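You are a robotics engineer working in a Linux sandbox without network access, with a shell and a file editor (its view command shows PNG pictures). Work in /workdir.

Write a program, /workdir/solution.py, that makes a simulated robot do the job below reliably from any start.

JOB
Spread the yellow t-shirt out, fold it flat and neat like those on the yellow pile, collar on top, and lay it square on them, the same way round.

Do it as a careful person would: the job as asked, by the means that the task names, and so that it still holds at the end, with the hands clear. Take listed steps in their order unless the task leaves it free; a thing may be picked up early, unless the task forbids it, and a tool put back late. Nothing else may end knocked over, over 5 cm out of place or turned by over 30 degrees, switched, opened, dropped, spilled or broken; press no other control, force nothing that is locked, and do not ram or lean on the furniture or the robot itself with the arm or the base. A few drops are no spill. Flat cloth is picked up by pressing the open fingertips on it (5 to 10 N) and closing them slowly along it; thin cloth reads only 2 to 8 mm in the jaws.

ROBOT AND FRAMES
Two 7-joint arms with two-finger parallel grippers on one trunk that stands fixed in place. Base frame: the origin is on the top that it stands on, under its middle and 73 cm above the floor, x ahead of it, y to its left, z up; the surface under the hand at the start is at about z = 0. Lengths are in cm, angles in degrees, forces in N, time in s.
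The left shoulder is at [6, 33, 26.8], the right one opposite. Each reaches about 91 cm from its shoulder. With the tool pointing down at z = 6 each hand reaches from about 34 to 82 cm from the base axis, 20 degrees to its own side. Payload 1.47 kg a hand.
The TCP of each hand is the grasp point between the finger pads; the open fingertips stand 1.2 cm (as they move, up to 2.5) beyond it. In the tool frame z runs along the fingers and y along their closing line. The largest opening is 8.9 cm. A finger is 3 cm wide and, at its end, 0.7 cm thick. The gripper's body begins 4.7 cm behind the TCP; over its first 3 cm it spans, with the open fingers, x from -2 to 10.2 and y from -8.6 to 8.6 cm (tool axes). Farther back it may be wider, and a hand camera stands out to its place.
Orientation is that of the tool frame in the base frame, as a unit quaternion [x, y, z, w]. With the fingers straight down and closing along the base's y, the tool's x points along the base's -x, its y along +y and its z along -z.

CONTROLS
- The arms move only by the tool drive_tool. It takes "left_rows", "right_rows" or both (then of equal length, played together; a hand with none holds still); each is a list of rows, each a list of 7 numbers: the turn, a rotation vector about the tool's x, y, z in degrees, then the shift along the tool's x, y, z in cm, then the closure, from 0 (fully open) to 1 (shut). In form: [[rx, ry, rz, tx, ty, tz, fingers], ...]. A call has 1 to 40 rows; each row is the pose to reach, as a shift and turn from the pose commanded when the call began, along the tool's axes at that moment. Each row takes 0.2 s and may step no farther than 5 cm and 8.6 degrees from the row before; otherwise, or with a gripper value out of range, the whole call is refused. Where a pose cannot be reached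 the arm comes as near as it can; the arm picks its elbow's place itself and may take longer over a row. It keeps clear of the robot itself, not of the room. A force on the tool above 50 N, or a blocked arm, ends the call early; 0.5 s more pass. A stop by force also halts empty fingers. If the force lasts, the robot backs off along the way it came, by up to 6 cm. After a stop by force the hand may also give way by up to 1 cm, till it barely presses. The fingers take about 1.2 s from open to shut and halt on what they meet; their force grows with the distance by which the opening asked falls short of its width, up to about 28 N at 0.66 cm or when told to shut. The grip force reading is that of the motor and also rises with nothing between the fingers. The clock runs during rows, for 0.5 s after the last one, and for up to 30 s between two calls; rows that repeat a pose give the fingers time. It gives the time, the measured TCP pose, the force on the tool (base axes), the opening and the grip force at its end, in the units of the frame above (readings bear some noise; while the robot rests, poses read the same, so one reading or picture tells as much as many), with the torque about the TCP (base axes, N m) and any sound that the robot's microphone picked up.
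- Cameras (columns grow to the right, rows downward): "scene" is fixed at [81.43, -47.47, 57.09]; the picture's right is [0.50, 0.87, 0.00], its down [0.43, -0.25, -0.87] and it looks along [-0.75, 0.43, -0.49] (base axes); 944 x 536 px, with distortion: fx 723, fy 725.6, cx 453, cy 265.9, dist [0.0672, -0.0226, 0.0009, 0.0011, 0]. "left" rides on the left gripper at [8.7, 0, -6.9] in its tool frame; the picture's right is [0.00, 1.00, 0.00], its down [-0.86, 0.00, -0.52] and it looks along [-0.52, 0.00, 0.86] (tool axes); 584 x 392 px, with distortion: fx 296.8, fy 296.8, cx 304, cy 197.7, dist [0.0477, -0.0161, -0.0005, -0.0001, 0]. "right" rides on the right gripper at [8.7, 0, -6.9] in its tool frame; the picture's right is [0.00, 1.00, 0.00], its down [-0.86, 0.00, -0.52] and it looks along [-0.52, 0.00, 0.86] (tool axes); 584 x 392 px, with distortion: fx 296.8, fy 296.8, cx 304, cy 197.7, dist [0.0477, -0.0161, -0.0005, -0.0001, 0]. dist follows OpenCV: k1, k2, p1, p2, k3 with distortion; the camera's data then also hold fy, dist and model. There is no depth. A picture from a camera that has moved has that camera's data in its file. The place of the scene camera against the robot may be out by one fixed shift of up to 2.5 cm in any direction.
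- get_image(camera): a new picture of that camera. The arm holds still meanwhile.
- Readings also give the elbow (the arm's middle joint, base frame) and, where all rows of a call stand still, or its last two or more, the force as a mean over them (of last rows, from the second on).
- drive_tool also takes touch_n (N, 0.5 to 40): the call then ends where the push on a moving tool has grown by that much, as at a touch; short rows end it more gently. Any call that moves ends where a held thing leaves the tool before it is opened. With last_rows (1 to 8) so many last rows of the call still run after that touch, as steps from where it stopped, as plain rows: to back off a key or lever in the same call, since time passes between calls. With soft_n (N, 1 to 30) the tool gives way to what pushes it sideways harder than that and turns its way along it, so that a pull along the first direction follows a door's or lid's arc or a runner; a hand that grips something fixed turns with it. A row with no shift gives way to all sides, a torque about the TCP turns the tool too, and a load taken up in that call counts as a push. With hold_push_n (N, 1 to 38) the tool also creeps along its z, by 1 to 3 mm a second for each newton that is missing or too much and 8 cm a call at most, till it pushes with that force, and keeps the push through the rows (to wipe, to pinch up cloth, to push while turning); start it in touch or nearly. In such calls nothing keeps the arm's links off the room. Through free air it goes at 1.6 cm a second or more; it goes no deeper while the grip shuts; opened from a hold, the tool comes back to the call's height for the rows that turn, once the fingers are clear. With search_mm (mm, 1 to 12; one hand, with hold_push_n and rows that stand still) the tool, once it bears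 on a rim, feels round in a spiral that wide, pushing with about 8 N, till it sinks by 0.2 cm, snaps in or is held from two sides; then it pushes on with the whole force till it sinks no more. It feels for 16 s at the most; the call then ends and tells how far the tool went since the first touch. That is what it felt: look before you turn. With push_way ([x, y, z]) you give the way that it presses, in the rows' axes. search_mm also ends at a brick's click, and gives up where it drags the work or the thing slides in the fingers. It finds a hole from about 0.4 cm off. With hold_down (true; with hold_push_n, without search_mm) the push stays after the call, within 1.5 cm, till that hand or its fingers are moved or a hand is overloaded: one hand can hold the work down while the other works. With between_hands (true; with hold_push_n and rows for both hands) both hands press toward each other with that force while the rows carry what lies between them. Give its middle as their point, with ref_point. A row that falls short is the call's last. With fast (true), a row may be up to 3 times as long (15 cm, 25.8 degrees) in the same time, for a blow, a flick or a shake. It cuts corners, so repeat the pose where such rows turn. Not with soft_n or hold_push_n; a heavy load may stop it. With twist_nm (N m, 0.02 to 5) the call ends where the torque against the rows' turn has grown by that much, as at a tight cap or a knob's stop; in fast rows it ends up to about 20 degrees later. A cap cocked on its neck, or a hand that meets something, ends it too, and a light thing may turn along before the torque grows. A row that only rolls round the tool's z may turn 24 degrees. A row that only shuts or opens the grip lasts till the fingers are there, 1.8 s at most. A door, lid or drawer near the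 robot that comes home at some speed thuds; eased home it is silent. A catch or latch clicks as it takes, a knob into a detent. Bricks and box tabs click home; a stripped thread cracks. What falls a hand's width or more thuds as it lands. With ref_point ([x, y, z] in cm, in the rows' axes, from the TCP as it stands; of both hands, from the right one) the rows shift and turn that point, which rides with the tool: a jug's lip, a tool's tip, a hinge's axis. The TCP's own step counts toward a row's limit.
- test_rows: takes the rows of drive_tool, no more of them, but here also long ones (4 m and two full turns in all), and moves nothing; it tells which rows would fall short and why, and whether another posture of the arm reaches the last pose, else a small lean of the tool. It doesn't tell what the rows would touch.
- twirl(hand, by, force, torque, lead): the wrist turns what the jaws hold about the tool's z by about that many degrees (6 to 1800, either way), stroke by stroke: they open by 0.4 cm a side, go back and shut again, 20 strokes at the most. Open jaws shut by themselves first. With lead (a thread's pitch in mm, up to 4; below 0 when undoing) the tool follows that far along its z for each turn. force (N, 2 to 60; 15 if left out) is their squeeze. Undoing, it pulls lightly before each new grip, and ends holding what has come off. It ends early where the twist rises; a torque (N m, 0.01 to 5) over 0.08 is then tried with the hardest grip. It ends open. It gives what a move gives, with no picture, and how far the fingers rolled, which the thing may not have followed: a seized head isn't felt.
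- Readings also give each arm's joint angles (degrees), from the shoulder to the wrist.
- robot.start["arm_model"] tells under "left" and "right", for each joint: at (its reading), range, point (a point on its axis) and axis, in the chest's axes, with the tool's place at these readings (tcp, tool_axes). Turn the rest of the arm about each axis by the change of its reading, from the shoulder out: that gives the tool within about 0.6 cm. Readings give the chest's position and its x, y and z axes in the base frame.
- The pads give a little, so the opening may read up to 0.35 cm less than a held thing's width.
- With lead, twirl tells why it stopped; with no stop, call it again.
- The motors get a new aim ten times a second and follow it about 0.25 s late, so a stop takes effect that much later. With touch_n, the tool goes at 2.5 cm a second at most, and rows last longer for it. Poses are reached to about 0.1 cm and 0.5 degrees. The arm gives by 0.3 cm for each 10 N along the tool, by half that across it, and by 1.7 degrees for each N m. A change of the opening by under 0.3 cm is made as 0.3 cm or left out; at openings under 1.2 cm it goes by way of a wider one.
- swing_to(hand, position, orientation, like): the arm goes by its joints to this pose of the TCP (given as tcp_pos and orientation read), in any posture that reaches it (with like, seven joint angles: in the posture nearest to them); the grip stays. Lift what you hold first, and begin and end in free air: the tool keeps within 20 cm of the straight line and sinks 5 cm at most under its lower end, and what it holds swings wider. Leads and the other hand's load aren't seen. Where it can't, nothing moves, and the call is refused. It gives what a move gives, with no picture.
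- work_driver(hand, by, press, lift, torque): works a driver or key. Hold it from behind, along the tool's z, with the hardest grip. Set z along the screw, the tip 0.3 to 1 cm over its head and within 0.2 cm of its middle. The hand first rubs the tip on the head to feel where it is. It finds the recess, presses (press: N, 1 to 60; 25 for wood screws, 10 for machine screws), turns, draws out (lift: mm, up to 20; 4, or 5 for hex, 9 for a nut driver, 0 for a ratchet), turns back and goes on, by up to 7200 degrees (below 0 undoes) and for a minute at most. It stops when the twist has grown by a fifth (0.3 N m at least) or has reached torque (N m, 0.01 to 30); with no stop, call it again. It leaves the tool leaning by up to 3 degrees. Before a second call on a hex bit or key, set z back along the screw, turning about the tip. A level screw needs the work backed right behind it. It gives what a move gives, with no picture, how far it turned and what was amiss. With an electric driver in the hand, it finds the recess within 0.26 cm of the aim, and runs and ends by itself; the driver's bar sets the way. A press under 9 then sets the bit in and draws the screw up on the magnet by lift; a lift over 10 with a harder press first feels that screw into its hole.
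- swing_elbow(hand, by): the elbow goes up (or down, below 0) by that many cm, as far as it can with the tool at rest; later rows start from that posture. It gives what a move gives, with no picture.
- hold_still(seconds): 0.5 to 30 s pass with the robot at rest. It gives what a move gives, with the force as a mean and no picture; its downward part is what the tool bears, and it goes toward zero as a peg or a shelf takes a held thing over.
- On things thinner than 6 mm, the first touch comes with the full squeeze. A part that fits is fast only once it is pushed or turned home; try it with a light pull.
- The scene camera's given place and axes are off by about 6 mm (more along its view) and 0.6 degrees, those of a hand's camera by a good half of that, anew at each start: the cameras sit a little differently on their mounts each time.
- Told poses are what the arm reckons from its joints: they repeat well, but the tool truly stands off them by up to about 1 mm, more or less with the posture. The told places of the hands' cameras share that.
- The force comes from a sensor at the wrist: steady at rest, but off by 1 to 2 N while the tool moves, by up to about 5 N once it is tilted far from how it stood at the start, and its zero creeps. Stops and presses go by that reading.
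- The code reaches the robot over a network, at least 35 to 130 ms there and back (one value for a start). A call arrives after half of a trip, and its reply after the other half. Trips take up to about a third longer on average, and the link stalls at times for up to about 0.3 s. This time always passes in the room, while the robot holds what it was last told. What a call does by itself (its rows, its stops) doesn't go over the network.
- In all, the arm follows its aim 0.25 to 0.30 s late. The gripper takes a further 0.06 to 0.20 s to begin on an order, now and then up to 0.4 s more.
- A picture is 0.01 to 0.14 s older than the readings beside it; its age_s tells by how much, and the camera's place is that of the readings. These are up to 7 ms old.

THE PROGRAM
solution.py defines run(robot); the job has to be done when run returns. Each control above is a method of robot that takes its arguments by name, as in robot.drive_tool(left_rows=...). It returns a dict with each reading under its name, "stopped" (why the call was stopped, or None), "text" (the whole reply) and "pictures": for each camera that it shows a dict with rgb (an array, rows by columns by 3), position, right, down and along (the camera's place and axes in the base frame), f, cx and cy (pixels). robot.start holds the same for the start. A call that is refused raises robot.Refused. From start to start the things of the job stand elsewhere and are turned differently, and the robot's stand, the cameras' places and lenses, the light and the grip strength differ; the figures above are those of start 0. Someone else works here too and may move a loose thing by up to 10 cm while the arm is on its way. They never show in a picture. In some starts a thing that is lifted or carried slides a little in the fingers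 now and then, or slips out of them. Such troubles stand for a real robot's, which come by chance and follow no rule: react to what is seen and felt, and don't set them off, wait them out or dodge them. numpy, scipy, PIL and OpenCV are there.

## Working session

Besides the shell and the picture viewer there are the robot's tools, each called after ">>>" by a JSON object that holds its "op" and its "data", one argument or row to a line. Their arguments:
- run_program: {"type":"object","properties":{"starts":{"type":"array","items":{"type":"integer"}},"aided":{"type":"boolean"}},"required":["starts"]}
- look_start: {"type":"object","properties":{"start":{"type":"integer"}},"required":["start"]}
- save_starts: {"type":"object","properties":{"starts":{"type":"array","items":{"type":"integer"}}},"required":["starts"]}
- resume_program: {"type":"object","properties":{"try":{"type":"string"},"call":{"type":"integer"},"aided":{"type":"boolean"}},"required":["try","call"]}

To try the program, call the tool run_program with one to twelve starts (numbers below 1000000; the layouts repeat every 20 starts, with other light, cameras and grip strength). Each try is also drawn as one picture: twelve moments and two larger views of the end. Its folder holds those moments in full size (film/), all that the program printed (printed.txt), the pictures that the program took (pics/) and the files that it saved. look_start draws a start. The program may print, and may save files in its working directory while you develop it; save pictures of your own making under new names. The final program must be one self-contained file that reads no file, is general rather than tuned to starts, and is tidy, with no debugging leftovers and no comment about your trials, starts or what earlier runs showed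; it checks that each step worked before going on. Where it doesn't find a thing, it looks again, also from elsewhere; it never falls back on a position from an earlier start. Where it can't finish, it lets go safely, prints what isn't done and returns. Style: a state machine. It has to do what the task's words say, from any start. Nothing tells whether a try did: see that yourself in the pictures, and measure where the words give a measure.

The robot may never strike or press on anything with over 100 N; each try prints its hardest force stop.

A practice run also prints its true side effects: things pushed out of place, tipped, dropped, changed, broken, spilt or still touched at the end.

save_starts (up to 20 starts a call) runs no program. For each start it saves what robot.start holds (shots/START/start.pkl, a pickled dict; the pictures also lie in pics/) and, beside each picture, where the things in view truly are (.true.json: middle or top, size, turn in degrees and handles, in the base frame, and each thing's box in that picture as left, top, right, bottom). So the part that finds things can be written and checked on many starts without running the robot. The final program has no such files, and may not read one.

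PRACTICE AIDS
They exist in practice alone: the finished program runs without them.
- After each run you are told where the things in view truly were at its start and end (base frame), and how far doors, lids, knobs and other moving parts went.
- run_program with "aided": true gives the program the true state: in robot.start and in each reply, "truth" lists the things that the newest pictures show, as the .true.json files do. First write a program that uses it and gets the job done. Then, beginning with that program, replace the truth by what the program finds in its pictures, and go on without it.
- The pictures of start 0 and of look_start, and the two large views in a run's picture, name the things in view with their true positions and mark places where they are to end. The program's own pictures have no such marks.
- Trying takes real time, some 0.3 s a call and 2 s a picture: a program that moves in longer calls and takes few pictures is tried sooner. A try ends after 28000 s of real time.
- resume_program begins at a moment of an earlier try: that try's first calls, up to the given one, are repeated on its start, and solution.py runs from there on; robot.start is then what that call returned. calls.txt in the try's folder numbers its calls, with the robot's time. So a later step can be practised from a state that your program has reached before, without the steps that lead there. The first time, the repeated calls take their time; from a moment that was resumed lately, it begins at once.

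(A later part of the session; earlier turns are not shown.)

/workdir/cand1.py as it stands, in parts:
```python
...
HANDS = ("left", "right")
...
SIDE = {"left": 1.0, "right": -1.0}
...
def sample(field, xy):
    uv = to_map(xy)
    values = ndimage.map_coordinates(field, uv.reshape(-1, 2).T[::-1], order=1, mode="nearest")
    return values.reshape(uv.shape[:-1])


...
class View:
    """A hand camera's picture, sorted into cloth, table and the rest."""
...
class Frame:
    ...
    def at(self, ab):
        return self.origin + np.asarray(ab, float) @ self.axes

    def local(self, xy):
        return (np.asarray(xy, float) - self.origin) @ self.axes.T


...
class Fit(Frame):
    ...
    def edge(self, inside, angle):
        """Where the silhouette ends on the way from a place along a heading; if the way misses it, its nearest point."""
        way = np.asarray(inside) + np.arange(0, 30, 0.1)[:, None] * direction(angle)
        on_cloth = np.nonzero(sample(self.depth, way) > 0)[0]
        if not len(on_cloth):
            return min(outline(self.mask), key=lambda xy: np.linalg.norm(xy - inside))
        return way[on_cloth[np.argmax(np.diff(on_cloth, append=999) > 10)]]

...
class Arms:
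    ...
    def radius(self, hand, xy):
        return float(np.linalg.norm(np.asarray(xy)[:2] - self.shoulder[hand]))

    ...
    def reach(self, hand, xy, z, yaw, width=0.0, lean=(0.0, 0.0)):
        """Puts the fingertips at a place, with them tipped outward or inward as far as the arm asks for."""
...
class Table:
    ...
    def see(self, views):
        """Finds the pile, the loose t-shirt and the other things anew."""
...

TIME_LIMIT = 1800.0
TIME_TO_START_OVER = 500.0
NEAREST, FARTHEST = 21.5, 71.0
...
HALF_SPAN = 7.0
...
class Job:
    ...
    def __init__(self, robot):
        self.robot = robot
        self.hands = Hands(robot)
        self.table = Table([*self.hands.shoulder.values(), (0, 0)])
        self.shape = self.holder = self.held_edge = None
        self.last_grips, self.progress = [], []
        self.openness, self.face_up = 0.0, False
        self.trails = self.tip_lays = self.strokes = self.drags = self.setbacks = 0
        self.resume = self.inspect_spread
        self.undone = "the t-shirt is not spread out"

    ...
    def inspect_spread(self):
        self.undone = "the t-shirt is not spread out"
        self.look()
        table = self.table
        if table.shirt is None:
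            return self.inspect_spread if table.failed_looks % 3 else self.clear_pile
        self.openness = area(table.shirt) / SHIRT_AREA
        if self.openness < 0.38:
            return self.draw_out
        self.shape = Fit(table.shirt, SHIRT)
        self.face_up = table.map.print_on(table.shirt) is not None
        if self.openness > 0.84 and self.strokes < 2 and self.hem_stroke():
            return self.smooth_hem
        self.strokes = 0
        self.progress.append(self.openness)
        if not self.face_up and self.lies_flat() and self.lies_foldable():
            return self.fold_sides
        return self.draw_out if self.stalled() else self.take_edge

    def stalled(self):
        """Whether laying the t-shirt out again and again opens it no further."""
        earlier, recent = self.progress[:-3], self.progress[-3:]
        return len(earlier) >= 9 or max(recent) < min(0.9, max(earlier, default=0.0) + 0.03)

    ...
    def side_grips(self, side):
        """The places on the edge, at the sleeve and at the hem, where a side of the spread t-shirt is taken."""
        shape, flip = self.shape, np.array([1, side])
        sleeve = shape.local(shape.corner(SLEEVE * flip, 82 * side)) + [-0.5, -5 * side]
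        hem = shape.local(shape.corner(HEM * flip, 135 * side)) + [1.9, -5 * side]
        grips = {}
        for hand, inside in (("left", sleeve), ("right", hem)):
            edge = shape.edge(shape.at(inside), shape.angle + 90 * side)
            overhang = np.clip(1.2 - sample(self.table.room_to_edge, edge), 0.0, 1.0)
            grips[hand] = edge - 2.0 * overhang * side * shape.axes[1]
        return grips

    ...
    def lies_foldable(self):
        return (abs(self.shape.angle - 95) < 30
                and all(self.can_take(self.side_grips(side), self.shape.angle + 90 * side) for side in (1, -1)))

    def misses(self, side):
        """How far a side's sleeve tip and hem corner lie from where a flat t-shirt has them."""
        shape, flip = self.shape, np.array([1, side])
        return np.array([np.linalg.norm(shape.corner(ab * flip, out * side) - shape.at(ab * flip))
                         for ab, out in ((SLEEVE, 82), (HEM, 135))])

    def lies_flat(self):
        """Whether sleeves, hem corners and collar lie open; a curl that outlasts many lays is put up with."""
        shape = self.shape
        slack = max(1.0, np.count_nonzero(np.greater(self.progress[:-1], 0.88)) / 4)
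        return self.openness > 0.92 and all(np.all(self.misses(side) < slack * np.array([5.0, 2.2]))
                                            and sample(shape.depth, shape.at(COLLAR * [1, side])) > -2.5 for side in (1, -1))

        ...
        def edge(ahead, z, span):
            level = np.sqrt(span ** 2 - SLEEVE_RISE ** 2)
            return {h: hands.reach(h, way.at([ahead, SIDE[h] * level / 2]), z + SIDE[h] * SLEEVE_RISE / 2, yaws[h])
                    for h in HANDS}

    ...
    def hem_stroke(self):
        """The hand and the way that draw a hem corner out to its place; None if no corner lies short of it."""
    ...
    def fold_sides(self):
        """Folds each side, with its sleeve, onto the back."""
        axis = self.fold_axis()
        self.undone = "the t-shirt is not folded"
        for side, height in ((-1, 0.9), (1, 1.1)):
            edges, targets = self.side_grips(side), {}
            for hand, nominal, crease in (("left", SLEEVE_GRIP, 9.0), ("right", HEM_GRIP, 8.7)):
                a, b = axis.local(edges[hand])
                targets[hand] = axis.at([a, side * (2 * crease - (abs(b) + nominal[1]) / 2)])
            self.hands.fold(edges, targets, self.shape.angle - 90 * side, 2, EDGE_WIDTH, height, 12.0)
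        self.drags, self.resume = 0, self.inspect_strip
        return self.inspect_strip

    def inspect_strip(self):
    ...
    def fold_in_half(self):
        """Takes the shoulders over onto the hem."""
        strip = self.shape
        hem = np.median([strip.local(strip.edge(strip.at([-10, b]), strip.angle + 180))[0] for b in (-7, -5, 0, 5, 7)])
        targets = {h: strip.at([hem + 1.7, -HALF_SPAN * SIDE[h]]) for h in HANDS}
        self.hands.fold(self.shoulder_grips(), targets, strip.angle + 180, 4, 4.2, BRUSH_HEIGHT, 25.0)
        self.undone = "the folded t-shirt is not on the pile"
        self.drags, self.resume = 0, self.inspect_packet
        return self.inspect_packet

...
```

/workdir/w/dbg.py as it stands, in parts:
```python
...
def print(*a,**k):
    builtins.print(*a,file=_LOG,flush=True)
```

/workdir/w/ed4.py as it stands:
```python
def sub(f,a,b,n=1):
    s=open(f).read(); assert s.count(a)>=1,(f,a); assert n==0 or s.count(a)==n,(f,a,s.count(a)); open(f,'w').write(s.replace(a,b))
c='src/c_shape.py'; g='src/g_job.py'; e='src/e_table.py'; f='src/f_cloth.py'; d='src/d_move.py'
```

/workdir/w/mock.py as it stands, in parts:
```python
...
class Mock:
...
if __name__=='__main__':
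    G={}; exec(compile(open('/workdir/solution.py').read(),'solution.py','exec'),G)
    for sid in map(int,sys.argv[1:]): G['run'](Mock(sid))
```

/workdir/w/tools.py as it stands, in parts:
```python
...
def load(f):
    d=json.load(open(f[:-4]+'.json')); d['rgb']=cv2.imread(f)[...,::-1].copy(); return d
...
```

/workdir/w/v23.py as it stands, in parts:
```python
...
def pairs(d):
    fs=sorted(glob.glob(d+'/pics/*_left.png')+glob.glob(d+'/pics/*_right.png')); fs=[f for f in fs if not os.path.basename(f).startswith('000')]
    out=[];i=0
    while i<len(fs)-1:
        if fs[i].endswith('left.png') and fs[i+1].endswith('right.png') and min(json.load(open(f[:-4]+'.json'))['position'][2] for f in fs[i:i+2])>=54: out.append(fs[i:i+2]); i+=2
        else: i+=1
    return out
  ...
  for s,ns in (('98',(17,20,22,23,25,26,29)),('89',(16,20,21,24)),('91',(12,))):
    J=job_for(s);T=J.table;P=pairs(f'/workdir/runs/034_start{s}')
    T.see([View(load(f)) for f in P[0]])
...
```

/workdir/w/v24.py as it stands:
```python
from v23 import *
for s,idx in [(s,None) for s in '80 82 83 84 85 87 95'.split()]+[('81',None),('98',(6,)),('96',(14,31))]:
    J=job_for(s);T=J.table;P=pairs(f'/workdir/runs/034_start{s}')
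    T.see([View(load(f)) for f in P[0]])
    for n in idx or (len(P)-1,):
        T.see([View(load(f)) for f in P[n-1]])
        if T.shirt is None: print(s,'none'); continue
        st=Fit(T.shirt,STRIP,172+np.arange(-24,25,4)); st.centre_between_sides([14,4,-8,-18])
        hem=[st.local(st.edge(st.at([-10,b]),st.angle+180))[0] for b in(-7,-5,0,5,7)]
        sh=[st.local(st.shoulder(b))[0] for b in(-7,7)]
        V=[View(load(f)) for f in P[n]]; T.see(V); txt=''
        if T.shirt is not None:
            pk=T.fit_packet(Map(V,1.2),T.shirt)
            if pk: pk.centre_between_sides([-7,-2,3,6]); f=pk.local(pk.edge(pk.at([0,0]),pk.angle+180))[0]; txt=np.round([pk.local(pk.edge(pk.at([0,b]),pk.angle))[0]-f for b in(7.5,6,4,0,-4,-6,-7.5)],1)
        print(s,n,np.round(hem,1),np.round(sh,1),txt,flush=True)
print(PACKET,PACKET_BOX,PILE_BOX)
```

```bash
cd /workdir; pkill -f v23.py; pkill -f v24.py; cp -r src src_v7; python - <<'E'
exec(open('w/ed4.py').read())
sub(g,'''        if self.openness > 0.84 and self.strokes < 2 and self.hem_stroke():
            return self.smooth_hem
        self.strokes = 0
        self.progress.append(self.openness)
        if not self.face_up and self.lies_flat() and self.lies_foldable():
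            return self.fold_sides
''','''        if not self.face_up and self.lies_flat() and self.lies_foldable():
            return self.fold_sides
        self.near_misses += not self.face_up and self.openness > 0.9
        if self.openness > 0.84 and self.strokes < 2 and self.hem_stroke():
            return self.smooth_hem
        self.strokes = 0
        self.progress.append(self.openness)
''')
sub(g,"self.trails = self.tip_lays = self.strokes = self.drags = self.setbacks = 0","self.trails = self.tip_lays = self.strokes = self.near_misses = self.drags = self.setbacks = 0")
sub(g,'''a curl that outlasts many lays is put up with."""
        shape = self.shape
        slack = max(1.0, np.count_nonzero(np.greater(self.progress[:-1], 0.88)) / 4)
        return self.openness > 0.92 and all(np.all(self.misses(side) < slack * np.array([5.0, 2.2]))
''','''a small skew that outlasts strokes and lays is put up with."""
        shape = self.shape
        allowed = np.array([5.0, 2.2]) + 0.35 * min(self.near_misses, 6)
        return self.openness > 0.92 and all(np.all(self.misses(side) < allowed)
''')
sub(g,'''        """The places on the edge, at the sleeve and at the hem, where a side of the spread t-shirt is taken."""
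        shape, flip = self.shape, np.array([1, side])
''','''        """The places on the edge, at the sleeve and at the hem, where a side of the spread t-shirt is taken.

        They move a little onto the cloth where its edge lies at the end of the table or of the arm's reach.
        """
        shape, flip, out = self.shape, np.array([1, side]), side * self.shape.axes[1]
''')
sub(g,'''            overhang = np.clip(1.2 - sample(self.table.room_to_edge, edge), 0.0, 1.0)
            grips[hand] = edge - 2.0 * overhang * side * shape.axes[1]
''','''            radius = self.hands.radius(hand, edge - 1.3 * out)
            beyond = max(radius - FARTHEST, NEAREST - radius) + 0.1
            overhang = 1.2 - sample(self.table.room_to_edge, edge)
            grips[hand] = edge - np.clip(max(2.0 * overhang, 1.3 * beyond), 0.0, 2.0) * out
''')
sub(g,'''        self.undone = "the t-shirt is not folded"
''','''        self.undone = "the t-shirt is not folded"
        self.strokes = self.near_misses = 0
''')
sub(g,'''        """Takes the shoulders over onto the hem."""
        strip = self.shape
        hem = np.median([strip.local(strip.edge(strip.at([-10, b]), strip.angle + 180))[0] for b in (-7, -5, 0, 5, 7)])
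        targets = {h: strip.at([hem + 1.7, -HALF_SPAN * SIDE[h]]) for h in HANDS}
''','''        """Takes the shoulders over onto the hem, so far that its longer flap ends level with the collar."""
        strip = self.shape
        hem = [strip.local(strip.edge(strip.at([-10, b]), strip.angle + 180))[0] for b in range(-7, 8)]
        targets = {h: strip.at([(np.median(hem) + min(hem)) / 2 + 1.4, -HALF_SPAN * SIDE[h]]) for h in HANDS}
''')
sub(g,"TIME_LIMIT = 1800.0","TIME_LIMIT = 1080.0")
E
cat src/[a-y]_*.py > solution.py; diff cand1.py solution.py; cd w; cat > v25.py <<'E'
from v23 import *
import mock
G={}; exec(compile(open('/workdir/solution.py').read(),'solution.py','exec'),G); G['print']=lambda *a,**k:None
if sys.argv[1]=='a':
    for s,ns in (('98',(16,17,18,19,20,22,25)),('89',(15,16))):
        J=G['Job'](mock.Mock(int(s)%20));P=pairs(f'/workdir/runs/034_start{s}')
        J.table.see([View(load(f)) for f in P[0]])
        for n in ns:
            V=[View(load(f)) for f in P[n-1]]; J.survey=lambda:V
            nx=J.inspect_spread(); print(s,n,nx.__name__,J.near_misses,J.lies_foldable(),flush=True)
else:
    for s,n0,n in (('98',20,6),('84',4,6)):
        J=G['Job'](mock.Mock(int(s)%20));P=pairs(f'/workdir/runs/034_start{s}')
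        J.table.see([View(load(f)) for f in P[0]])
        J.hands.fold=lambda e,t,*a:print('fold',{h:(np.round(e[h],1),np.round(t[h],1)) for h in e},flush=True)
        V=[View(load(f)) for f in P[n0-1]]; J.survey=lambda:V; J.near_misses=4; print(J.inspect_spread().__name__); J.fold_sides()
        V=[View(load(f)) for f in P[n-1]]; J.shape=G['Frame']((0,0),172); nx=J.inspect_strip(); print(nx.__name__); st=J.shape
        print(np.round([st.local(st.edge(st.at([-10,b]),st.angle+180))[0] for b in range(-7,8)],1))
        J.hands.fold=lambda e,t,*a:print('half',{h:np.round(st.local(t[h]),1) for h in e},flush=True); J.fold_in_half()
E
export OMP_NUM_THREADS=1 OPENBLAS_NUM_THREADS=1; (timeout 110 python v25.py a > o1.txt 2>&1 &) ; timeout 110 python v25.py b > o2.txt 2>&1; while pgrep -f v25.py >/dev/null; do sleep 1; done; cat o1.txt o2.txt
```

```text
884c884
< TIME_LIMIT = 1800.0
---
> TIME_LIMIT = 1080.0
911c911
<         self.trails = self.tip_lays = self.strokes = self.drags = self.setbacks = 0
---
>         self.trails = self.tip_lays = self.strokes = self.near_misses = self.drags = self.setbacks = 0
961a962,964
>         if not self.face_up and self.lies_flat() and self.lies_foldable():
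>             return self.fold_sides
>         self.near_misses += not self.face_up and self.openness > 0.9
966,967d968
<         if not self.face_up and self.lies_flat() and self.lies_foldable():
<             return self.fold_sides
1129,1130c1130,1134
<         """The places on the edge, at the sleeve and at the hem, where a side of the spread t-shirt is taken."""
<         shape, flip = self.shape, np.array([1, side])
---
>         """The places on the edge, at the sleeve and at the hem, where a side of the spread t-shirt is taken.
> 
>         They move a little onto the cloth where its edge lies at the end of the table or of the arm's reach.
>         """
>         shape, flip, out = self.shape, np.array([1, side]), side * self.shape.axes[1]
1136,1137c1140,1143
<             overhang = np.clip(1.2 - sample(self.table.room_to_edge, edge), 0.0, 1.0)
<             grips[hand] = edge - 2.0 * overhang * side * shape.axes[1]
---
>             radius = self.hands.radius(hand, edge - 1.3 * out)
>             beyond = max(radius - FARTHEST, NEAREST - radius) + 0.1
>             overhang = 1.2 - sample(self.table.room_to_edge, edge)
>             grips[hand] = edge - np.clip(max(2.0 * overhang, 1.3 * beyond), 0.0, 2.0) * out
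1162c1168
<         """Whether sleeves, hem corners and collar lie open; a curl that outlasts many lays is put up with."""
---
>         """Whether sleeves, hem corners and collar lie open; a small skew that outlasts strokes and lays is put up with."""
1164,1165c1170,1171
<         slack = max(1.0, np.count_nonzero(np.greater(self.progress[:-1], 0.88)) / 4)
<         return self.openness > 0.92 and all(np.all(self.misses(side) < slack * np.array([5.0, 2.2]))
---
>         allowed = np.array([5.0, 2.2]) + 0.35 * min(self.near_misses, 6)
>         return self.openness > 0.92 and all(np.all(self.misses(side) < allowed)
1260a1267
>         self.strokes = self.near_misses = 0
1320c1327
<         """Takes the shoulders over onto the hem."""
---
>         """Takes the shoulders over onto the hem, so far that its longer flap ends level with the collar."""
1322,1323c1329,1330
<         hem = np.median([strip.local(strip.edge(strip.at([-10, b]), strip.angle + 180))[0] for b in (-7, -5, 0, 5, 7)])
<         targets = {h: strip.at([hem + 1.7, -HALF_SPAN * SIDE[h]]) for h in HANDS}
---
>         hem = [strip.local(strip.edge(strip.at([-10, b]), strip.angle + 180))[0] for b in range(-7, 8)]
>         targets = {h: strip.at([(np.median(hem) + min(hem)) / 2 + 1.4, -HALF_SPAN * SIDE[h]]) for h in HANDS}
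98 16 smooth_hem 1 False
98 17 smooth_hem 2 False
98 18 smooth_hem 3 True
98 19 fold_sides 3 True
98 20 fold_sides 3 True
98 22 fold_sides 3 True
98 25 fold_sides 3 True
89 15 smooth_hem 1 True
89 16 take_edge 2 False
fold_sides
fold {'left': (array([65.8, -7. ]), array([38. , -6.8])), 'right': (array([ 58.1, -36.1]), array([ 45.2, -36. ]))}
fold {'left': (array([18.4, -7. ]), array([50.4, -7.2])), 'right': (array([ 28.4, -36.3]), array([ 41.3, -36.4]))}
fold_in_half
[-19.7 -19.6 -19.8 -19.7 -19.9 -20.  -20.2 -20.4 -20.5 -21.9 -21.9 -22.  -22.2 -22.2 -22. ]
half {'left': array([-19.9,  -7. ]), 'right': array([-19.9,   7. ])}
fold_sides
fold {'left': (array([61.1, -1.9]), array([32.2, -7.8])), 'right': (array([ 59.3, -31.3]), array([ 45.1, -34.1]))}
fold {'left': (array([ 13.5, -12. ]), array([45.1, -5.6])), 'right': (array([ 28.5, -38.7]), array([ 42.6, -35.8]))}
fold_in_half
[-20.3 -20.2 -20.4 -20.2 -20.4 -20.5 -20.6 -20.6 -20.7 -22.4 -22.9 -22.7 -22.6 -22.7 -22.6]
half {'left': array([-20.4,  -7. ]), 'right': array([-20.3,   7. ])}
```

```bash
cd /workdir; sed -i 's/^TIME_LIMIT = 1080.0/TIME_LIMIT = 1120.0/' src/g_job.py; cat src/[a-y]_*.py > solution.py; cp solution.py cand2.py; python -c "import solution" && grep -n "^TIME_" solution.py
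```

```text
884:TIME_LIMIT = 1120.0
885:TIME_TO_START_OVER = 500.0
```

>>> {"op": "run_program", "data": {
  "starts": [106,108,109,110,111,112,113,114,116,117,118,119]
}}

```text
start 106: the program ran to its end; ended at 444 s after 188 calls; force stops 0; side effects: none; picture: runs/035_start106/film.png
truly, at the start (base frame, cm): yellow t-shirt middle [31.6, -18.8, 2.8], its own corners (two of the hem, then the upper outer ends) [[27.5, -21.8, 0.2], [29.5, -16.0, 0.2], [25.7, -14.0, 1.0], [33.1, -25.5, 0.1]], the middle of its top edge [37.6, -16.8, 1.6], 20% lying open; candle tin lid middle [38.0, -44.0, 0.7], turned -90.0 degrees; gift candle tin middle [47.0, -44.0, 2.3], turned -90.0 degrees; leaf cloth middle [28.4, -61.2, 2.1], its own corners [[18.4, -60.0, 1.0], [27.3, -57.9, 0.1], [43.9, -54.9, 1.0], [28.4, -72.2, 0.2]], 28% lying open; gift candle middle [56.0, -44.0, 1.8], turned -90.0 degrees; pink gift tray middle [58.0, -62.5, 1.5], turned -90.0 degrees; folded yellow t-shirt middle [29.6, 24.0, 3.1], turned -101.0 degrees
truly, at the end (base frame, cm): yellow t-shirt middle [29.5, 24.4, 5.2], its own corners (two of the hem, then the upper outer ends) [[39.2, 24.6, 5.1], [39.6, 18.4, 4.8], [29.1, 27.9, 5.1], [30.9, 17.4, 5.8]], the middle of its top edge [39.8, 23.5, 4.9], 27% lying open; candle tin lid middle [37.8, -44.4, 0.7], turned -85.0 degrees; leaf cloth middle [28.4, -61.2, 2.1], its own corners [[18.4, -60.0, 1.0], [27.3, -57.9, 0.1], [43.9, -54.9, 1.0], [28.4, -72.2, 0.2]], 28% lying open; gift candle tin middle [47.0, -44.0, 2.3], turned -90.0 degrees; pink gift tray middle [58.0, -62.5, 1.5], turned -90.0 degrees
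Setback: the left hand holds no cloth
Done: the folded t-shirt lies on the pile.

start 108: the program ran to its end; ended at 477 s after 197 calls; force stops 0; side effects: none; picture: runs/035_start108/film.png
truly, at the start (base frame, cm): yellow t-shirt middle [33.3, -17.4, 2.8], its own corners (two of the hem, then the upper outer ends) [[29.4, -20.8, 0.2], [30.9, -14.8, 0.2], [26.9, -13.2, 1.0], [35.4, -24.0, 0.1]], the middle of its top edge [39.0, -14.9, 1.5], 20% lying open; candle tin lid middle [38.0, -44.0, 0.7], turned -90.0 degrees; gift candle tin middle [47.0, -44.0, 2.3], turned -90.0 degrees; leaf cloth middle [28.4, -61.2, 2.1], its own corners [[18.4, -60.0, 1.0], [27.3, -57.9, 0.1], [43.9, -54.9, 1.0], [28.4, -72.2, 0.2]], 28% lying open; gift candle middle [56.0, -44.0, 1.8], turned -90.0 degrees; folded yellow t-shirt middle [29.9, 16.4, 3.1], turned -105.0 degrees; pink gift tray middle [58.0, -62.5, 1.5], turned -90.0 degrees; folded yellow t-shirt middle [29.5, 15.6, 1.0], turned -107.0 degrees
truly, at the end (base frame, cm): yellow t-shirt middle [28.9, 17.5, 5.3], its own corners (two of the hem, then the upper outer ends) [[38.7, 16.9, 4.9], [36.8, 10.8, 4.5], [33.2, 22.0, 5.4], [28.1, 15.3, 5.1]], the middle of its top edge [39.6, 14.5, 4.3], 27% lying open; candle tin lid middle [38.0, -44.0, 0.7], turned -90.0 degrees; leaf cloth middle [28.4, -61.2, 2.1], its own corners [[18.4, -60.0, 1.0], [27.3, -57.9, 0.1], [43.9, -54.9, 1.0], [28.4, -72.2, 0.2]], 28% lying open; gift candle tin middle [47.0, -44.0, 2.3], turned -90.0 degrees; gift candle middle [56.0, -44.0, 1.8], turned -90.0 degrees
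Done: the folded t-shirt lies on the pile.

start 109: the program ran to its end; ended at 350 s after 148 calls; force stops 0; side effects: none; picture: runs/035_start109/film.png
truly, at the start (base frame, cm): yellow t-shirt middle [36.0, -20.0, 2.8], its own corners (two of the hem, then the upper outer ends) [[32.2, -23.5, 0.2], [33.5, -17.5, 0.2], [29.5, -16.0, 1.0], [38.3, -26.5, 0.1]], the middle of its top edge [41.6, -17.3, 1.5], 20% lying open; candle tin lid middle [38.0, -44.0, 0.7], turned -90.0 degrees; gift candle tin middle [47.0, -44.0, 2.3], turned -90.0 degrees; gift candle middle [56.0, -44.0, 1.8], turned -90.0 degrees; folded yellow t-shirt middle [31.1, 20.5, 3.1], turned -95.0 degrees; leaf cloth middle [28.4, -61.2, 2.1], its own corners [[18.5, -60.0, 1.0], [27.3, -57.9, 0.1], [43.9, -54.9, 1.0], [28.4, -72.2, 0.2]], 28% lying open; folded yellow t-shirt middle [30.9, 19.3, 1.0], turned -97.0 degrees; pink gift tray middle [58.0, -62.5, 1.5], turned -90.0 degrees
truly, at the end (base frame, cm): yellow t-shirt middle [30.3, 20.3, 5.2], its own corners (two of the hem, then the upper outer ends) [[39.5, 22.7, 5.1], [42.0, 15.4, 4.6], [28.7, 22.7, 4.8], [32.5, 16.2, 5.7]], the middle of its top edge [41.1, 18.9, 4.7], 28% lying open; candle tin lid middle [38.0, -44.0, 0.7], turned -90.0 degrees; leaf cloth middle [28.4, -61.2, 2.1], its own corners [[18.5, -60.0, 1.0], [27.3, -57.9, 0.1], [43.9, -54.9, 1.0], [28.4, -72.2, 0.2]], 28% lying open; gift candle tin middle [47.0, -44.0, 2.3], turned -90.0 degrees; gift candle middle [56.0, -44.0, 1.8], turned -90.0 degrees; pink gift tray middle [58.0, -62.5, 1.5], turned -90.0 degrees
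Done: the folded t-shirt lies on the pile.

start 110: the program ran to its end; ended at 333 s after 148 calls; force stops 0; side effects: none; picture: runs/035_start110/film.png
truly, at the start (base frame, cm): yellow t-shirt middle [30.6, -6.9, 2.8], its own corners (two of the hem, then the upper outer ends) [[26.5, -10.1, 0.2], [28.3, -4.2, 0.2], [24.4, -2.3, 1.0], [32.3, -13.6, 0.1]], the middle of its top edge [36.4, -4.7, 1.5], 20% lying open; folded yellow t-shirt middle [29.5, 23.6, 3.1], turned -74.0 degrees; folded yellow t-shirt middle [29.7, 23.3, 1.0], turned -77.0 degrees; candle tin lid middle [38.0, -39.0, 0.7], turned -90.0 degrees; gift candle tin middle [47.0, -39.0, 2.3], turned -90.0 degrees; gift candle middle [56.0, -39.0, 1.8], turned -90.0 degrees; leaf cloth middle [28.4, -56.2, 2.1], its own corners [[18.5, -55.0, 1.0], [27.3, -52.9, 0.1], [43.9, -49.9, 1.0], [28.4, -67.2, 0.2]], 28% lying open
truly, at the end (base frame, cm): yellow t-shirt middle [29.8, 23.2, 5.2], its own corners (two of the hem, then the upper outer ends) [[38.3, 28.0, 5.4], [42.1, 23.0, 4.6], [28.5, 28.1, 5.0], [33.0, 18.1, 5.5]], the middle of its top edge [39.5, 27.2, 5.3], 27% lying open; leaf cloth middle [28.4, -56.2, 2.1], its own corners [[18.5, -55.0, 1.0], [27.3, -52.9, 0.1], [43.9, -49.9, 1.0], [28.4, -67.2, 0.2]], 28% lying open; candle tin lid middle [38.0, -39.0, 0.7], turned -90.0 degrees; gift candle tin middle [47.0, -39.0, 2.3], turned -90.0 degrees; gift candle middle [56.0, -39.0, 1.8], turned -90.0 degrees; pink gift tray middle [58.0, -57.5, 1.5], turned -90.0 degrees
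Done: the folded t-shirt lies on the pile.

start 111: the program ran to its end; ended at 352 s after 153 calls; force stops 0; side effects: none; picture: runs/035_start111/film.png
truly, at the start (base frame, cm): yellow t-shirt middle [35.0, -16.5, 2.8], its own corners (two of the hem, then the upper outer ends) [[31.3, -20.1, 0.2], [32.5, -14.1, 0.2], [28.4, -12.6, 1.0], [37.4, -23.0, 0.1]], the middle of its top edge [40.6, -13.7, 1.5], 20% lying open; gift candle tin middle [47.0, -44.0, 2.3], turned -90.0 degrees; candle tin lid middle [38.0, -44.0, 0.7], turned -90.0 degrees; gift candle middle [56.0, -44.0, 1.8], turned -90.0 degrees; leaf cloth middle [28.4, -61.2, 2.1], its own corners [[18.5, -60.0, 1.0], [27.3, -57.9, 0.1], [43.9, -54.9, 1.0], [28.4, -72.2, 0.2]], 28% lying open; pink gift tray middle [58.0, -62.5, 1.5], turned -90.0 degrees; folded yellow t-shirt middle [28.4, 25.9, 3.1], turned -102.0 degrees; folded yellow t-shirt middle [28.0, 24.8, 1.0], turned -105.0 degrees
truly, at the end (base frame, cm): yellow t-shirt middle [28.2, 25.6, 5.2], its own corners (two of the hem, then the upper outer ends) [[37.8, 26.1, 5.1], [38.2, 19.6, 5.1], [29.7, 29.8, 5.0], [29.8, 19.7, 5.5]], the middle of its top edge [38.8, 23.3, 4.5], 28% lying open; candle tin lid middle [38.0, -44.0, 0.7], turned -90.0 degrees; leaf cloth middle [28.4, -61.2, 2.1], its own corners [[18.5, -60.0, 1.0], [27.3, -57.9, 0.1], [43.9, -54.9, 1.0], [28.4, -72.2, 0.2]], 28% lying open; gift candle tin middle [47.0, -44.0, 2.3], turned -90.0 degrees
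Done: the folded t-shirt lies on the pile.

start 112: the program ran to its end; ended at 496 s after 230 calls; force stops 0; side effects: none; picture: runs/035_start112/film.png
truly, at the start (base frame, cm): yellow t-shirt middle [30.8, -11.5, 2.8], its own corners (two of the hem, then the upper outer ends) [[26.6, -14.4, 0.2], [28.8, -8.6, 0.2], [25.0, -6.5, 1.0], [32.1, -18.2, 0.1]], the middle of its top edge [36.8, -9.6, 1.5], 20% lying open; gift candle tin middle [47.0, -44.0, 2.3], turned -90.0 degrees; candle tin lid middle [38.0, -44.0, 0.7], turned -90.0 degrees; gift candle middle [56.0, -44.0, 1.8], turned -90.0 degrees; leaf cloth middle [28.4, -61.2, 2.1], its own corners [[18.4, -60.0, 1.0], [27.3, -57.9, 0.1], [43.9, -54.9, 1.0], [28.4, -72.2, 0.2]], 28% lying open; pink gift tray middle [58.0, -62.5, 1.5], turned -90.0 degrees; folded yellow t-shirt middle [30.5, 25.4, 3.1], turned -77.0 degrees; folded yellow t-shirt middle [30.7, 25.2, 1.0], turned -80.0 degrees
truly, at the end (base frame, cm): yellow t-shirt middle [30.8, -11.5, 2.8], its own corners (two of the hem, then the upper outer ends) [[26.6, -14.4, 0.2], [28.8, -8.6, 0.2], [25.0, -6.5, 1.0], [32.1, -18.2, 0.1]], the middle of its top edge [36.8, -9.6, 1.5], 20% lying open
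Setback: the left hand holds no cloth
Setback: the left hand holds no cloth
Setback: the left hand holds no cloth
Setback: the left hand holds no cloth
Setback: the left hand holds no cloth
Setback: the left hand holds no cloth
Setback: the left hand holds no cloth
Setback: the left hand holds no cloth
Setback: the left hand holds no cloth
Setback: the left hand holds no cloth
Setback: the left hand holds no cloth
Setback: the left hand holds no cloth
Not done: the t-shirt is not spread out.

start 113: the program ran to its end; ended at 356 s after 147 calls; force stops 0; side effects: none; picture: runs/035_start113/film.png
truly, at the start (base frame, cm): yellow t-shirt middle [29.7, -20.8, 2.8], its own corners (two of the hem, then the upper outer ends) [[25.5, -23.8, 0.2], [27.5, -18.0, 0.2], [23.6, -16.0, 1.0], [31.2, -27.5, 0.1]], the middle of its top edge [35.5, -18.8, 1.5], 20% lying open; candle tin lid middle [38.0, -44.0, 0.7], turned -90.0 degrees; leaf cloth middle [28.4, -61.2, 2.1], its own corners [[18.4, -60.0, 1.0], [27.3, -57.9, 0.1], [43.9, -54.9, 1.0], [28.4, -72.2, 0.2]], 28% lying open; gift candle tin middle [47.0, -44.0, 2.3], turned -90.0 degrees; gift candle middle [56.0, -44.0, 1.8], turned -90.0 degrees; pink gift tray middle [58.0, -62.5, 1.5], turned -90.0 degrees; folded yellow t-shirt middle [32.8, 19.3, 3.1], turned -79.0 degrees; folded yellow t-shirt middle [33.0, 19.1, 1.0], turned -82.0 degrees
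truly, at the end (base frame, cm): yellow t-shirt middle [33.0, 19.9, 5.3], its own corners (two of the hem, then the upper outer ends) [[41.5, 23.4, 5.1], [42.1, 20.1, 5.1], [33.9, 20.1, 4.7], [37.7, 16.1, 5.6]], the middle of its top edge [43.8, 20.8, 4.3], 26% lying open; candle tin lid middle [38.0, -44.0, 0.7], turned -90.0 degrees; leaf cloth middle [28.4, -61.2, 2.1], its own corners [[18.4, -60.0, 1.0], [27.3, -57.9, 0.1], [43.9, -54.9, 1.0], [28.4, -72.2, 0.2]], 28% lying open; gift candle tin middle [47.0, -44.0, 2.3], turned -90.0 degrees; gift candle middle [56.0, -44.0, 1.8], turned -90.0 degrees; pink gift tray middle [58.0, -62.5, 1.5], turned -90.0 degrees
Done: the folded t-shirt lies on the pile.

start 114: the program ran to its end; ended at 1135 s after 397 calls; force stops 0; side effects: none; picture: runs/035_start114/film.png
truly, at the start (base frame, cm): yellow t-shirt middle [30.4, -2.8, 2.8], its own corners (two of the hem, then the upper outer ends) [[26.2, -5.7, 0.2], [28.4, 0.1, 0.2], [24.6, 2.2, 1.0], [31.8, -9.5, 0.1]], the middle of its top edge [36.4, -0.9, 1.6], 20% lying open; candle tin lid middle [38.0, -34.0, 0.7], turned -90.0 degrees; gift candle tin middle [47.0, -34.0, 2.3], turned -90.0 degrees; folded yellow t-shirt middle [29.4, 37.8, 3.1], turned -90.0 degrees; folded yellow t-shirt middle [29.3, 36.9, 1.0], turned -93.0 degrees; gift candle middle [56.0, -34.0, 1.8], turned -90.0 degrees
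truly, at the end (base frame, cm): yellow t-shirt middle [39.5, 4.0, 0.5], its own corners (two of the hem, then the upper outer ends) [[51.6, -2.4, 1.6], [25.8, -14.5, 0.2], [15.9, 13.0, 0.3], [61.4, 15.4, 0.3]], the middle of its top edge [39.3, 21.5, 0.2], 79% lying open
Setback: the t-shirt does not lie square on the pile
Not done: the t-shirt is not spread out.

start 116: the program ran to its end; ended at 982 s after 390 calls; force stops 0; side effects: none; picture: runs/035_start116/film.png
truly, at the start (base frame, cm): yellow t-shirt middle [32.1, -12.8, 2.8], its own corners (two of the hem, then the upper outer ends) [[28.0, -15.9, 0.2], [29.8, -10.0, 0.2], [26.0, -8.1, 1.0], [33.7, -19.5, 0.1]], the middle of its top edge [37.9, -10.7, 1.6], 20% lying open; gift candle tin middle [47.0, -44.0, 2.3], turned -90.0 degrees; candle tin lid middle [38.0, -44.0, 0.7], turned -90.0 degrees; gift candle middle [56.0, -44.0, 1.8], turned -90.0 degrees; pink gift tray middle [58.0, -62.5, 1.5], turned -90.0 degrees; leaf cloth middle [28.4, -61.2, 2.1], its own corners [[18.5, -60.0, 1.0], [27.3, -57.9, 0.1], [43.9, -54.9, 1.0], [28.4, -72.2, 0.2]], 28% lying open; folded yellow t-shirt middle [28.2, 20.3, 3.1], turned -72.0 degrees; folded yellow t-shirt middle [28.5, 19.9, 1.0], turned -75.0 degrees
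truly, at the end (base frame, cm): yellow t-shirt middle [28.2, 19.5, 5.3], its own corners (two of the hem, then the upper outer ends) [[37.2, 25.0, 5.0], [39.4, 19.0, 5.1], [29.0, 17.7, 4.7], [29.6, 14.5, 5.5]], the middle of its top edge [38.1, 23.5, 4.8], 27% lying open
Setback: the t-shirt does not lie square on the pile
Done: the folded t-shirt lies on the pile.

start 117: the program ran to its end; ended at 567 s after 231 calls; force stops 0; side effects: none; picture: runs/035_start117/film.png
truly, at the start (base frame, cm): yellow t-shirt middle [32.4, -15.7, 2.8], its own corners (two of the hem, then the upper outer ends) [[28.5, -19.1, 0.2], [30.0, -13.1, 0.2], [26.0, -11.5, 1.0], [34.5, -22.3, 0.1]], the middle of its top edge [38.1, -13.1, 1.5], 20% lying open; candle tin lid middle [38.0, -39.0, 0.7], turned -90.0 degrees; gift candle tin middle [47.0, -39.0, 2.3], turned -90.0 degrees; leaf cloth middle [28.4, -56.2, 2.1], its own corners [[18.5, -55.0, 1.0], [27.3, -52.9, 0.1], [43.9, -49.9, 1.0], [28.4, -67.2, 0.2]], 28% lying open; gift candle middle [56.0, -39.0, 1.8], turned -90.0 degrees; folded yellow t-shirt middle [29.9, 24.7, 3.1], turned -102.0 degrees; folded yellow t-shirt middle [29.6, 23.7, 1.0], turned -105.0 degrees
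truly, at the end (base frame, cm): yellow t-shirt middle [30.0, 24.5, 5.3], its own corners (two of the hem, then the upper outer ends) [[40.4, 23.6, 5.1], [39.3, 17.8, 4.8], [30.2, 29.2, 5.4], [28.9, 20.9, 5.2]], the middle of its top edge [40.7, 23.7, 5.3], 26% lying open; leaf cloth middle [28.4, -56.2, 2.1], its own corners [[18.5, -55.0, 1.0], [27.3, -52.9, 0.1], [43.9, -49.9, 1.0], [28.4, -67.2, 0.2]], 28% lying open; candle tin lid middle [38.0, -39.0, 0.7], turned -90.0 degrees; gift candle tin middle [47.0, -39.0, 2.3], turned -90.0 degrees; pink gift tray middle [58.0, -57.5, 1.5], turned -90.0 degrees
Done: the folded t-shirt lies on the pile.

start 118: the program ran to its end; ended at 320 s after 144 calls; force stops 0; side effects: none; picture: runs/035_start118/film.png
truly, at the start (base frame, cm): yellow t-shirt middle [31.3, -16.0, 2.8], its own corners (two of the hem, then the upper outer ends) [[27.1, -19.0, 0.2], [29.1, -13.2, 0.2], [25.3, -11.2, 1.0], [32.7, -22.7, 0.1]], the middle of its top edge [37.2, -14.0, 1.5], 20% lying open; candle tin lid middle [38.0, -44.0, 0.7], turned -90.0 degrees; gift candle tin middle [47.0, -44.0, 2.3], turned -90.0 degrees; gift candle middle [56.0, -44.0, 1.8], turned -90.0 degrees; leaf cloth middle [28.4, -61.2, 2.1], its own corners [[18.5, -60.0, 1.0], [27.3, -57.9, 0.1], [43.9, -54.9, 1.0], [28.4, -72.2, 0.2]], 28% lying open; pink gift tray middle [58.0, -62.5, 1.5], turned -90.0 degrees; folded yellow t-shirt middle [31.3, 21.9, 3.1], turned -83.0 degrees; folded yellow t-shirt middle [31.5, 21.5, 1.0], turned -86.0 degrees
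truly, at the end (base frame, cm): yellow t-shirt middle [30.5, 21.8, 5.2], its own corners (two of the hem, then the upper outer ends) [[40.9, 25.4, 5.2], [43.6, 19.2, 4.7], [29.1, 22.7, 4.7], [29.9, 17.7, 5.3]], the middle of its top edge [40.0, 24.3, 5.1], 28% lying open; candle tin lid middle [38.0, -44.0, 0.7], turned -90.0 degrees; leaf cloth middle [28.4, -61.2, 2.1], its own corners [[18.5, -60.0, 1.0], [27.3, -57.9, 0.1], [43.9, -54.9, 1.0], [28.4, -72.2, 0.2]], 28% lying open; gift candle tin middle [47.0, -44.0, 2.3], turned -90.0 degrees; pink gift tray middle [58.0, -62.5, 1.5], turned -90.0 degrees
Done: the folded t-shirt lies on the pile.

start 119: the program ran to its end; ended at 465 s after 206 calls; force stops 0; side effects: none; picture: runs/035_start119/film.png
truly, at the start (base frame, cm): yellow t-shirt middle [27.3, -16.4, 2.8], its own corners (two of the hem, then the upper outer ends) [[22.9, -19.1, 0.2], [25.4, -13.5, 0.2], [21.8, -11.1, 1.0], [28.2, -23.3, 0.1]], the middle of its top edge [33.4, -15.0, 1.5], 20% lying open; candle tin lid middle [38.0, -44.0, 0.7], turned -90.0 degrees; gift candle tin middle [47.0, -44.0, 2.3], turned -90.0 degrees; folded yellow t-shirt middle [28.5, 20.3, 3.1], turned -80.0 degrees; folded yellow t-shirt middle [28.7, 20.1, 1.0], turned -83.0 degrees; gift candle middle [56.0, -44.0, 1.8], turned -90.0 degrees; leaf cloth middle [28.4, -61.2, 2.1], its own corners [[18.5, -60.0, 1.0], [27.3, -57.9, 0.1], [43.9, -54.9, 1.0], [28.4, -72.2, 0.2]], 28% lying open
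truly, at the end (base frame, cm): yellow t-shirt middle [27.8, 20.6, 5.3], its own corners (two of the hem, then the upper outer ends) [[38.6, 25.9, 4.9], [40.3, 18.2, 5.0], [26.7, 23.6, 5.6], [24.1, 18.6, 5.1]], the middle of its top edge [37.1, 23.7, 5.9], 28% lying open; candle tin lid middle [38.0, -44.0, 0.7], turned -90.0 degrees; leaf cloth middle [28.4, -61.2, 2.1], its own corners [[18.5, -60.0, 1.0], [27.3, -57.9, 0.1], [43.9, -54.9, 1.0], [28.4, -72.2, 0.2]], 28% lying open; gift candle tin middle [47.0, -44.0, 2.3], turned -90.0 degrees
Done: the folded t-shirt lies on the pile.
```

```bash
cd /workdir; head -45 runs/035_start112/calls.txt | cut -c1-260; ls runs/035_start112/pics | head -20; sed -n '1,/def pinch_edges/p' src/f_cloth.py; grep -n "def tips_of" -A22 src/c_shape.py; grep -n "def pointing" -A12 src/c_shape.py
```

```text
1 3.6 s drive_tool
2 6.5 s swing_to
3 6.6 s get_image
4 6.9 s get_image
5 11.7 s drive_tool
6 11.9 s get_image
7 12.2 s get_image
8 16.6 s drive_tool
9 16.8 s get_image
10 17.1 s get_image
11 22.2 s drive_tool
12 25.7 s swing_to
13 27.4 s drive_tool
14 29.7 s swing_to
15 34.8 s drive_tool
16 36.9 s drive_tool
17 38.6 s drive_tool
18 39.7 s drive_tool
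19 42.5 s drive_tool
20 44.2 s swing_to
21 47.6 s swing_to
22 47.7 s get_image
23 48.0 s get_image
24 51.9 s drive_tool
25 52.0 s get_image
26 52.3 s get_image
27 55.6 s drive_tool
28 55.9 s get_image
29 56.1 s get_image
30 60.9 s drive_tool
31 64.3 s swing_to
32 66.8 s drive_tool
33 69.2 s swing_to
34 74.4 s drive_tool
35 76.9 s drive_tool
36 78.3 s drive_tool
37 79.4 s drive_tool
38 82.2 s drive_tool
39 84.8 s swing_to
40 88.1 s swing_to
41 88.2 s get_image
42 88.5 s get_image
43 92.0 s drive_tool
44 92.2 s get_image
45 92.5 s get_image
000_left.json
000_left.png
000_right.json
000_right.png
000_scene.json
000_scene.png
004_left.json
004_left.png
005_right.json
005_right.png
008_left.json
008_left.png
009_right.json
009_right.png
011_left.json
011_left.png
013_right.json
013_right.png
030_left.json
030_left.png
# ---------------------------------------------------------------- handling cloth

QUICK = dict(step=11.0, turn=21.0, fast=True)
HOVER = 15.0
TIP_WIDTH = 4.0
GAP = 0.4
FINGER_END = 0.7
STACK_HEIGHT = 0.85


def tip_rise(width, tilt):
    """How high the middle between the fingertips stands above the lower one when they are tipped sideways."""
    return (width / 2 + FINGER_END) * np.sin(np.radians(tilt))


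class Hands(Arms):
    """The arms' ways with cloth."""

    def go(self, paths, **options):
        if not self.move(paths, **options):
            raise Trouble("a move was cut short: " + str(self.state["stopped"] or "out of reach"))

    def follow(self, stations, **options):
        """Takes both hands through a list of stations: poses for both, or pauses in rows."""
        self.go({h: [s if np.isscalar(s) else s[h] for s in stations] for h in HANDS}, **options)

    def travel(self, goals):
        """Lifts the empty hands and takes them to poses in free air, each arm in its easiest posture."""
        low = {h: self.raised(h) for h in goals if self.now(h)[2] < HOVER - 4}
        if low:
            self.move(low)
        groups = [{h: goals[h] for h in group if h in goals} for group in self.order(goals)]
        if not all([self.move(group, **QUICK) for group in groups if group]):
            for hand in goals:
                self.ease(hand)
                self.move({hand: goals[hand]})
            self.go(goals)
        for hand in goals:
            self.ease(hand)

    def survey_pose(self, hand, shift=(0, 0)):
        place, yaw = ((35, 24), -15.0) if hand == "left" else ((31, -8), 0.0)
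        return self.overlook(hand, np.add(place, shift), 66 - shift[0], yaw)

    def waiting_pose(self, hand):
        return self.reach(hand, (36, 52 * SIDE[hand]), 36, 20 * SIDE[hand], FULL_WIDTH)

    def raised(self, hand, z=HOVER):
        now = self.now(hand)
        return changed(now, z=max(z, now[2]))

    def sideways(self, hand):
        """The yaw along the base's y that is nearest to the hand's own."""
        return 90.0 if self.now(hand)[3] > 0 else -90.0

    def camera_side(self, hand, stations):
        """The half turns to add to the headings at these (place, heading) stations, to spare the wrist."""
        def strain(offset):
            twists = [angle + offset - self.azimuth(hand, xy) for xy, angle in stations]
            return max(10 * (abs(t) - 140) for t in twists + [140]) + np.mean(np.abs(np.subtract(twists, 55 * SIDE[hand])))
        return min((-360, -180, 0, 180, 360), key=strain)

    def holds(self, hand):
        return self.asked_width[hand] == 0 and self.width(hand) > 0.08

    def check_hold(self, hands=HANDS):
        for hand in hands:
            if not self.holds(hand):
                raise Trouble(f"the {hand} hand holds no cloth")

    def press(self, down, force=7.5):
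        """Sets the fingertips down at these poses, with about that force."""
        self.go({h: changed(p, z=p[2] + 3.5) for h, p in down.items()})
        rest = {h: self.force(h)[2] for h in down}
        self.go({h: [changed(p, z=p[2] + 1.2), p, 1] for h, p in down.items()})
        for _ in range(3):
            error = {h: self.force(h)[2] - rest[h] - force for h in down}
            if max(map(abs, error.values())) < 4.0:
                break
            self.go({h: [changed(self.now(h), z=self.now(h)[2] + np.clip(e / 25, -0.35, 0.6)), 1]
                     for h, e in error.items()})

    def shut(self, hands):
        self.go({h: changed(self.now(h), width=0.0) for h in hands})

    def scoop_path(self, hand, inward, sweep):
        """Narrows the fingers on a thick edge, moving inward and tipping so that the outer tip stays on the table."""
        start, tip = self.now(hand), self.tip(hand)
        tilt = start[4:6] @ inward
        floor = tip[2] - tip_rise(start[6], tilt)
        path = []
        for share in (0.25, 0.5, 0.7, 1.0):
            width = max(start[6] * (1 - share), 1.3)
            wanted = max(tilt, np.degrees(np.arcsin(STACK_HEIGHT / (width + FINGER_END))))
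            for angle in np.linspace(wanted, tilt, 8):
                p = tip_pose(tip[:2] + share * sweep * inward, floor + tip_rise(width, angle) - 0.1 * share,
                             start[3], width, start[4:6] + (angle - tilt) * inward)
                if self.wrist_span(hand, p) < 64.0:
                    break
            path.append(p)
        return path

    def _pinch(self, down, inward, sweep=0.0, least=0.08):
        """Pinches at these poses; a hand that catches too little tries again farther in. Returns how far."""
        self.travel({h: self.reach(h, p[:2], HOVER - 2, p[3], p[6], p[4:6]) for h, p in down.items()})
        deeper = {h: 0.0 for h in down}
        for attempt in range(3):
            empty = [h for h in down if attempt == 0 or self.width(h) < least]
            if not empty:
                break
            if attempt:
                self.go({h: changed(self.now(h), width=down[h][6]) for h in empty})
                self.go({h: [changed(self.now(h), z=down[h][2] + 4), changed(down[h], z=down[h][2] + 4)] for h in empty})
                deeper.update({h: 0.8 * attempt for h in empty})
            self.press({h: changed(down[h], xy=down[h][:2] + deeper[h] * inward[h]) for h in empty})
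            if sweep:
                self.go({h: self.scoop_path(h, inward[h], sweep) for h in empty})
            self.shut(empty)
        self.check_hold(down)
        return deeper

    def pinch_pose(self, hand, xy, z, yaw, width, lean=(0.0, 0.0)):
        """Both fingertips on the table.

        Near its shoulder the hand leans a little away from it; at the end of its reach it tips about its closing line.
        """
        cramp = np.clip(13.7 - self.wrist_span(hand, tip_pose(xy, z, yaw, width, lean)), 0.0, 2.0)
        lean = lean - 2.1 * cramp * direction(self.azimuth(hand, xy))
        away = direction(yaw) * np.sign(direction(yaw) @ (xy - self.shoulder[hand]))
        for extra in range(0, 15, 2):
            p = tip_pose(xy, z + 1.5 * np.sin(np.radians(extra)), yaw, width, lean + extra * away)
            if self.wrist_span(hand, p) < 63.5:
                break
        return p

    def pinch_tips(self, tips):
        """Pinches across a tip of the cloth, given for each hand as (place, outward heading, yaw)."""
        self._pinch({h: self.pinch_pose(h, xy, 0.05, yaw, TIP_WIDTH) for h, (xy, _, yaw) in tips.items()},
                    {h: -direction(out) for h, (_, out, _) in tips.items()})

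    def pinch_edges(self, edges, layers, width, **options):
144:def tips_of(mask):
145-    """The pointed places on a silhouette's edge as (place, bluntness), the sharpest first; a straight edge has 0.5."""
146-    edge = outline(mask)
147-    kernel = disc(3 * PX).astype(np.float32)
148-    bluntness = sample(cv2.filter2D(mask.astype(np.float32), -1, kernel / kernel.sum()), edge)
149-    tips = []
150-    for k in np.argsort(bluntness):
151-        if bluntness[k] < 0.48 and all(np.linalg.norm(edge[k] - place) > 5.0 for place, _ in tips):
152-            tips.append((edge[k], float(bluntness[k])))
153-    return tips
154-
155-
156-def pointing(mask, tip):
157-    """The heading in which a tip of a silhouette points."""
158-    return heading(tip - GRID[mask & (np.linalg.norm(GRID - tip, axis=-1) < 4.5)].mean(0))
159-
160-
156:def pointing(mask, tip):
157-    """The heading in which a tip of a silhouette points."""
158-    return heading(tip - GRID[mask & (np.linalg.norm(GRID - tip, axis=-1) < 4.5)].mean(0))
159-
160-
```

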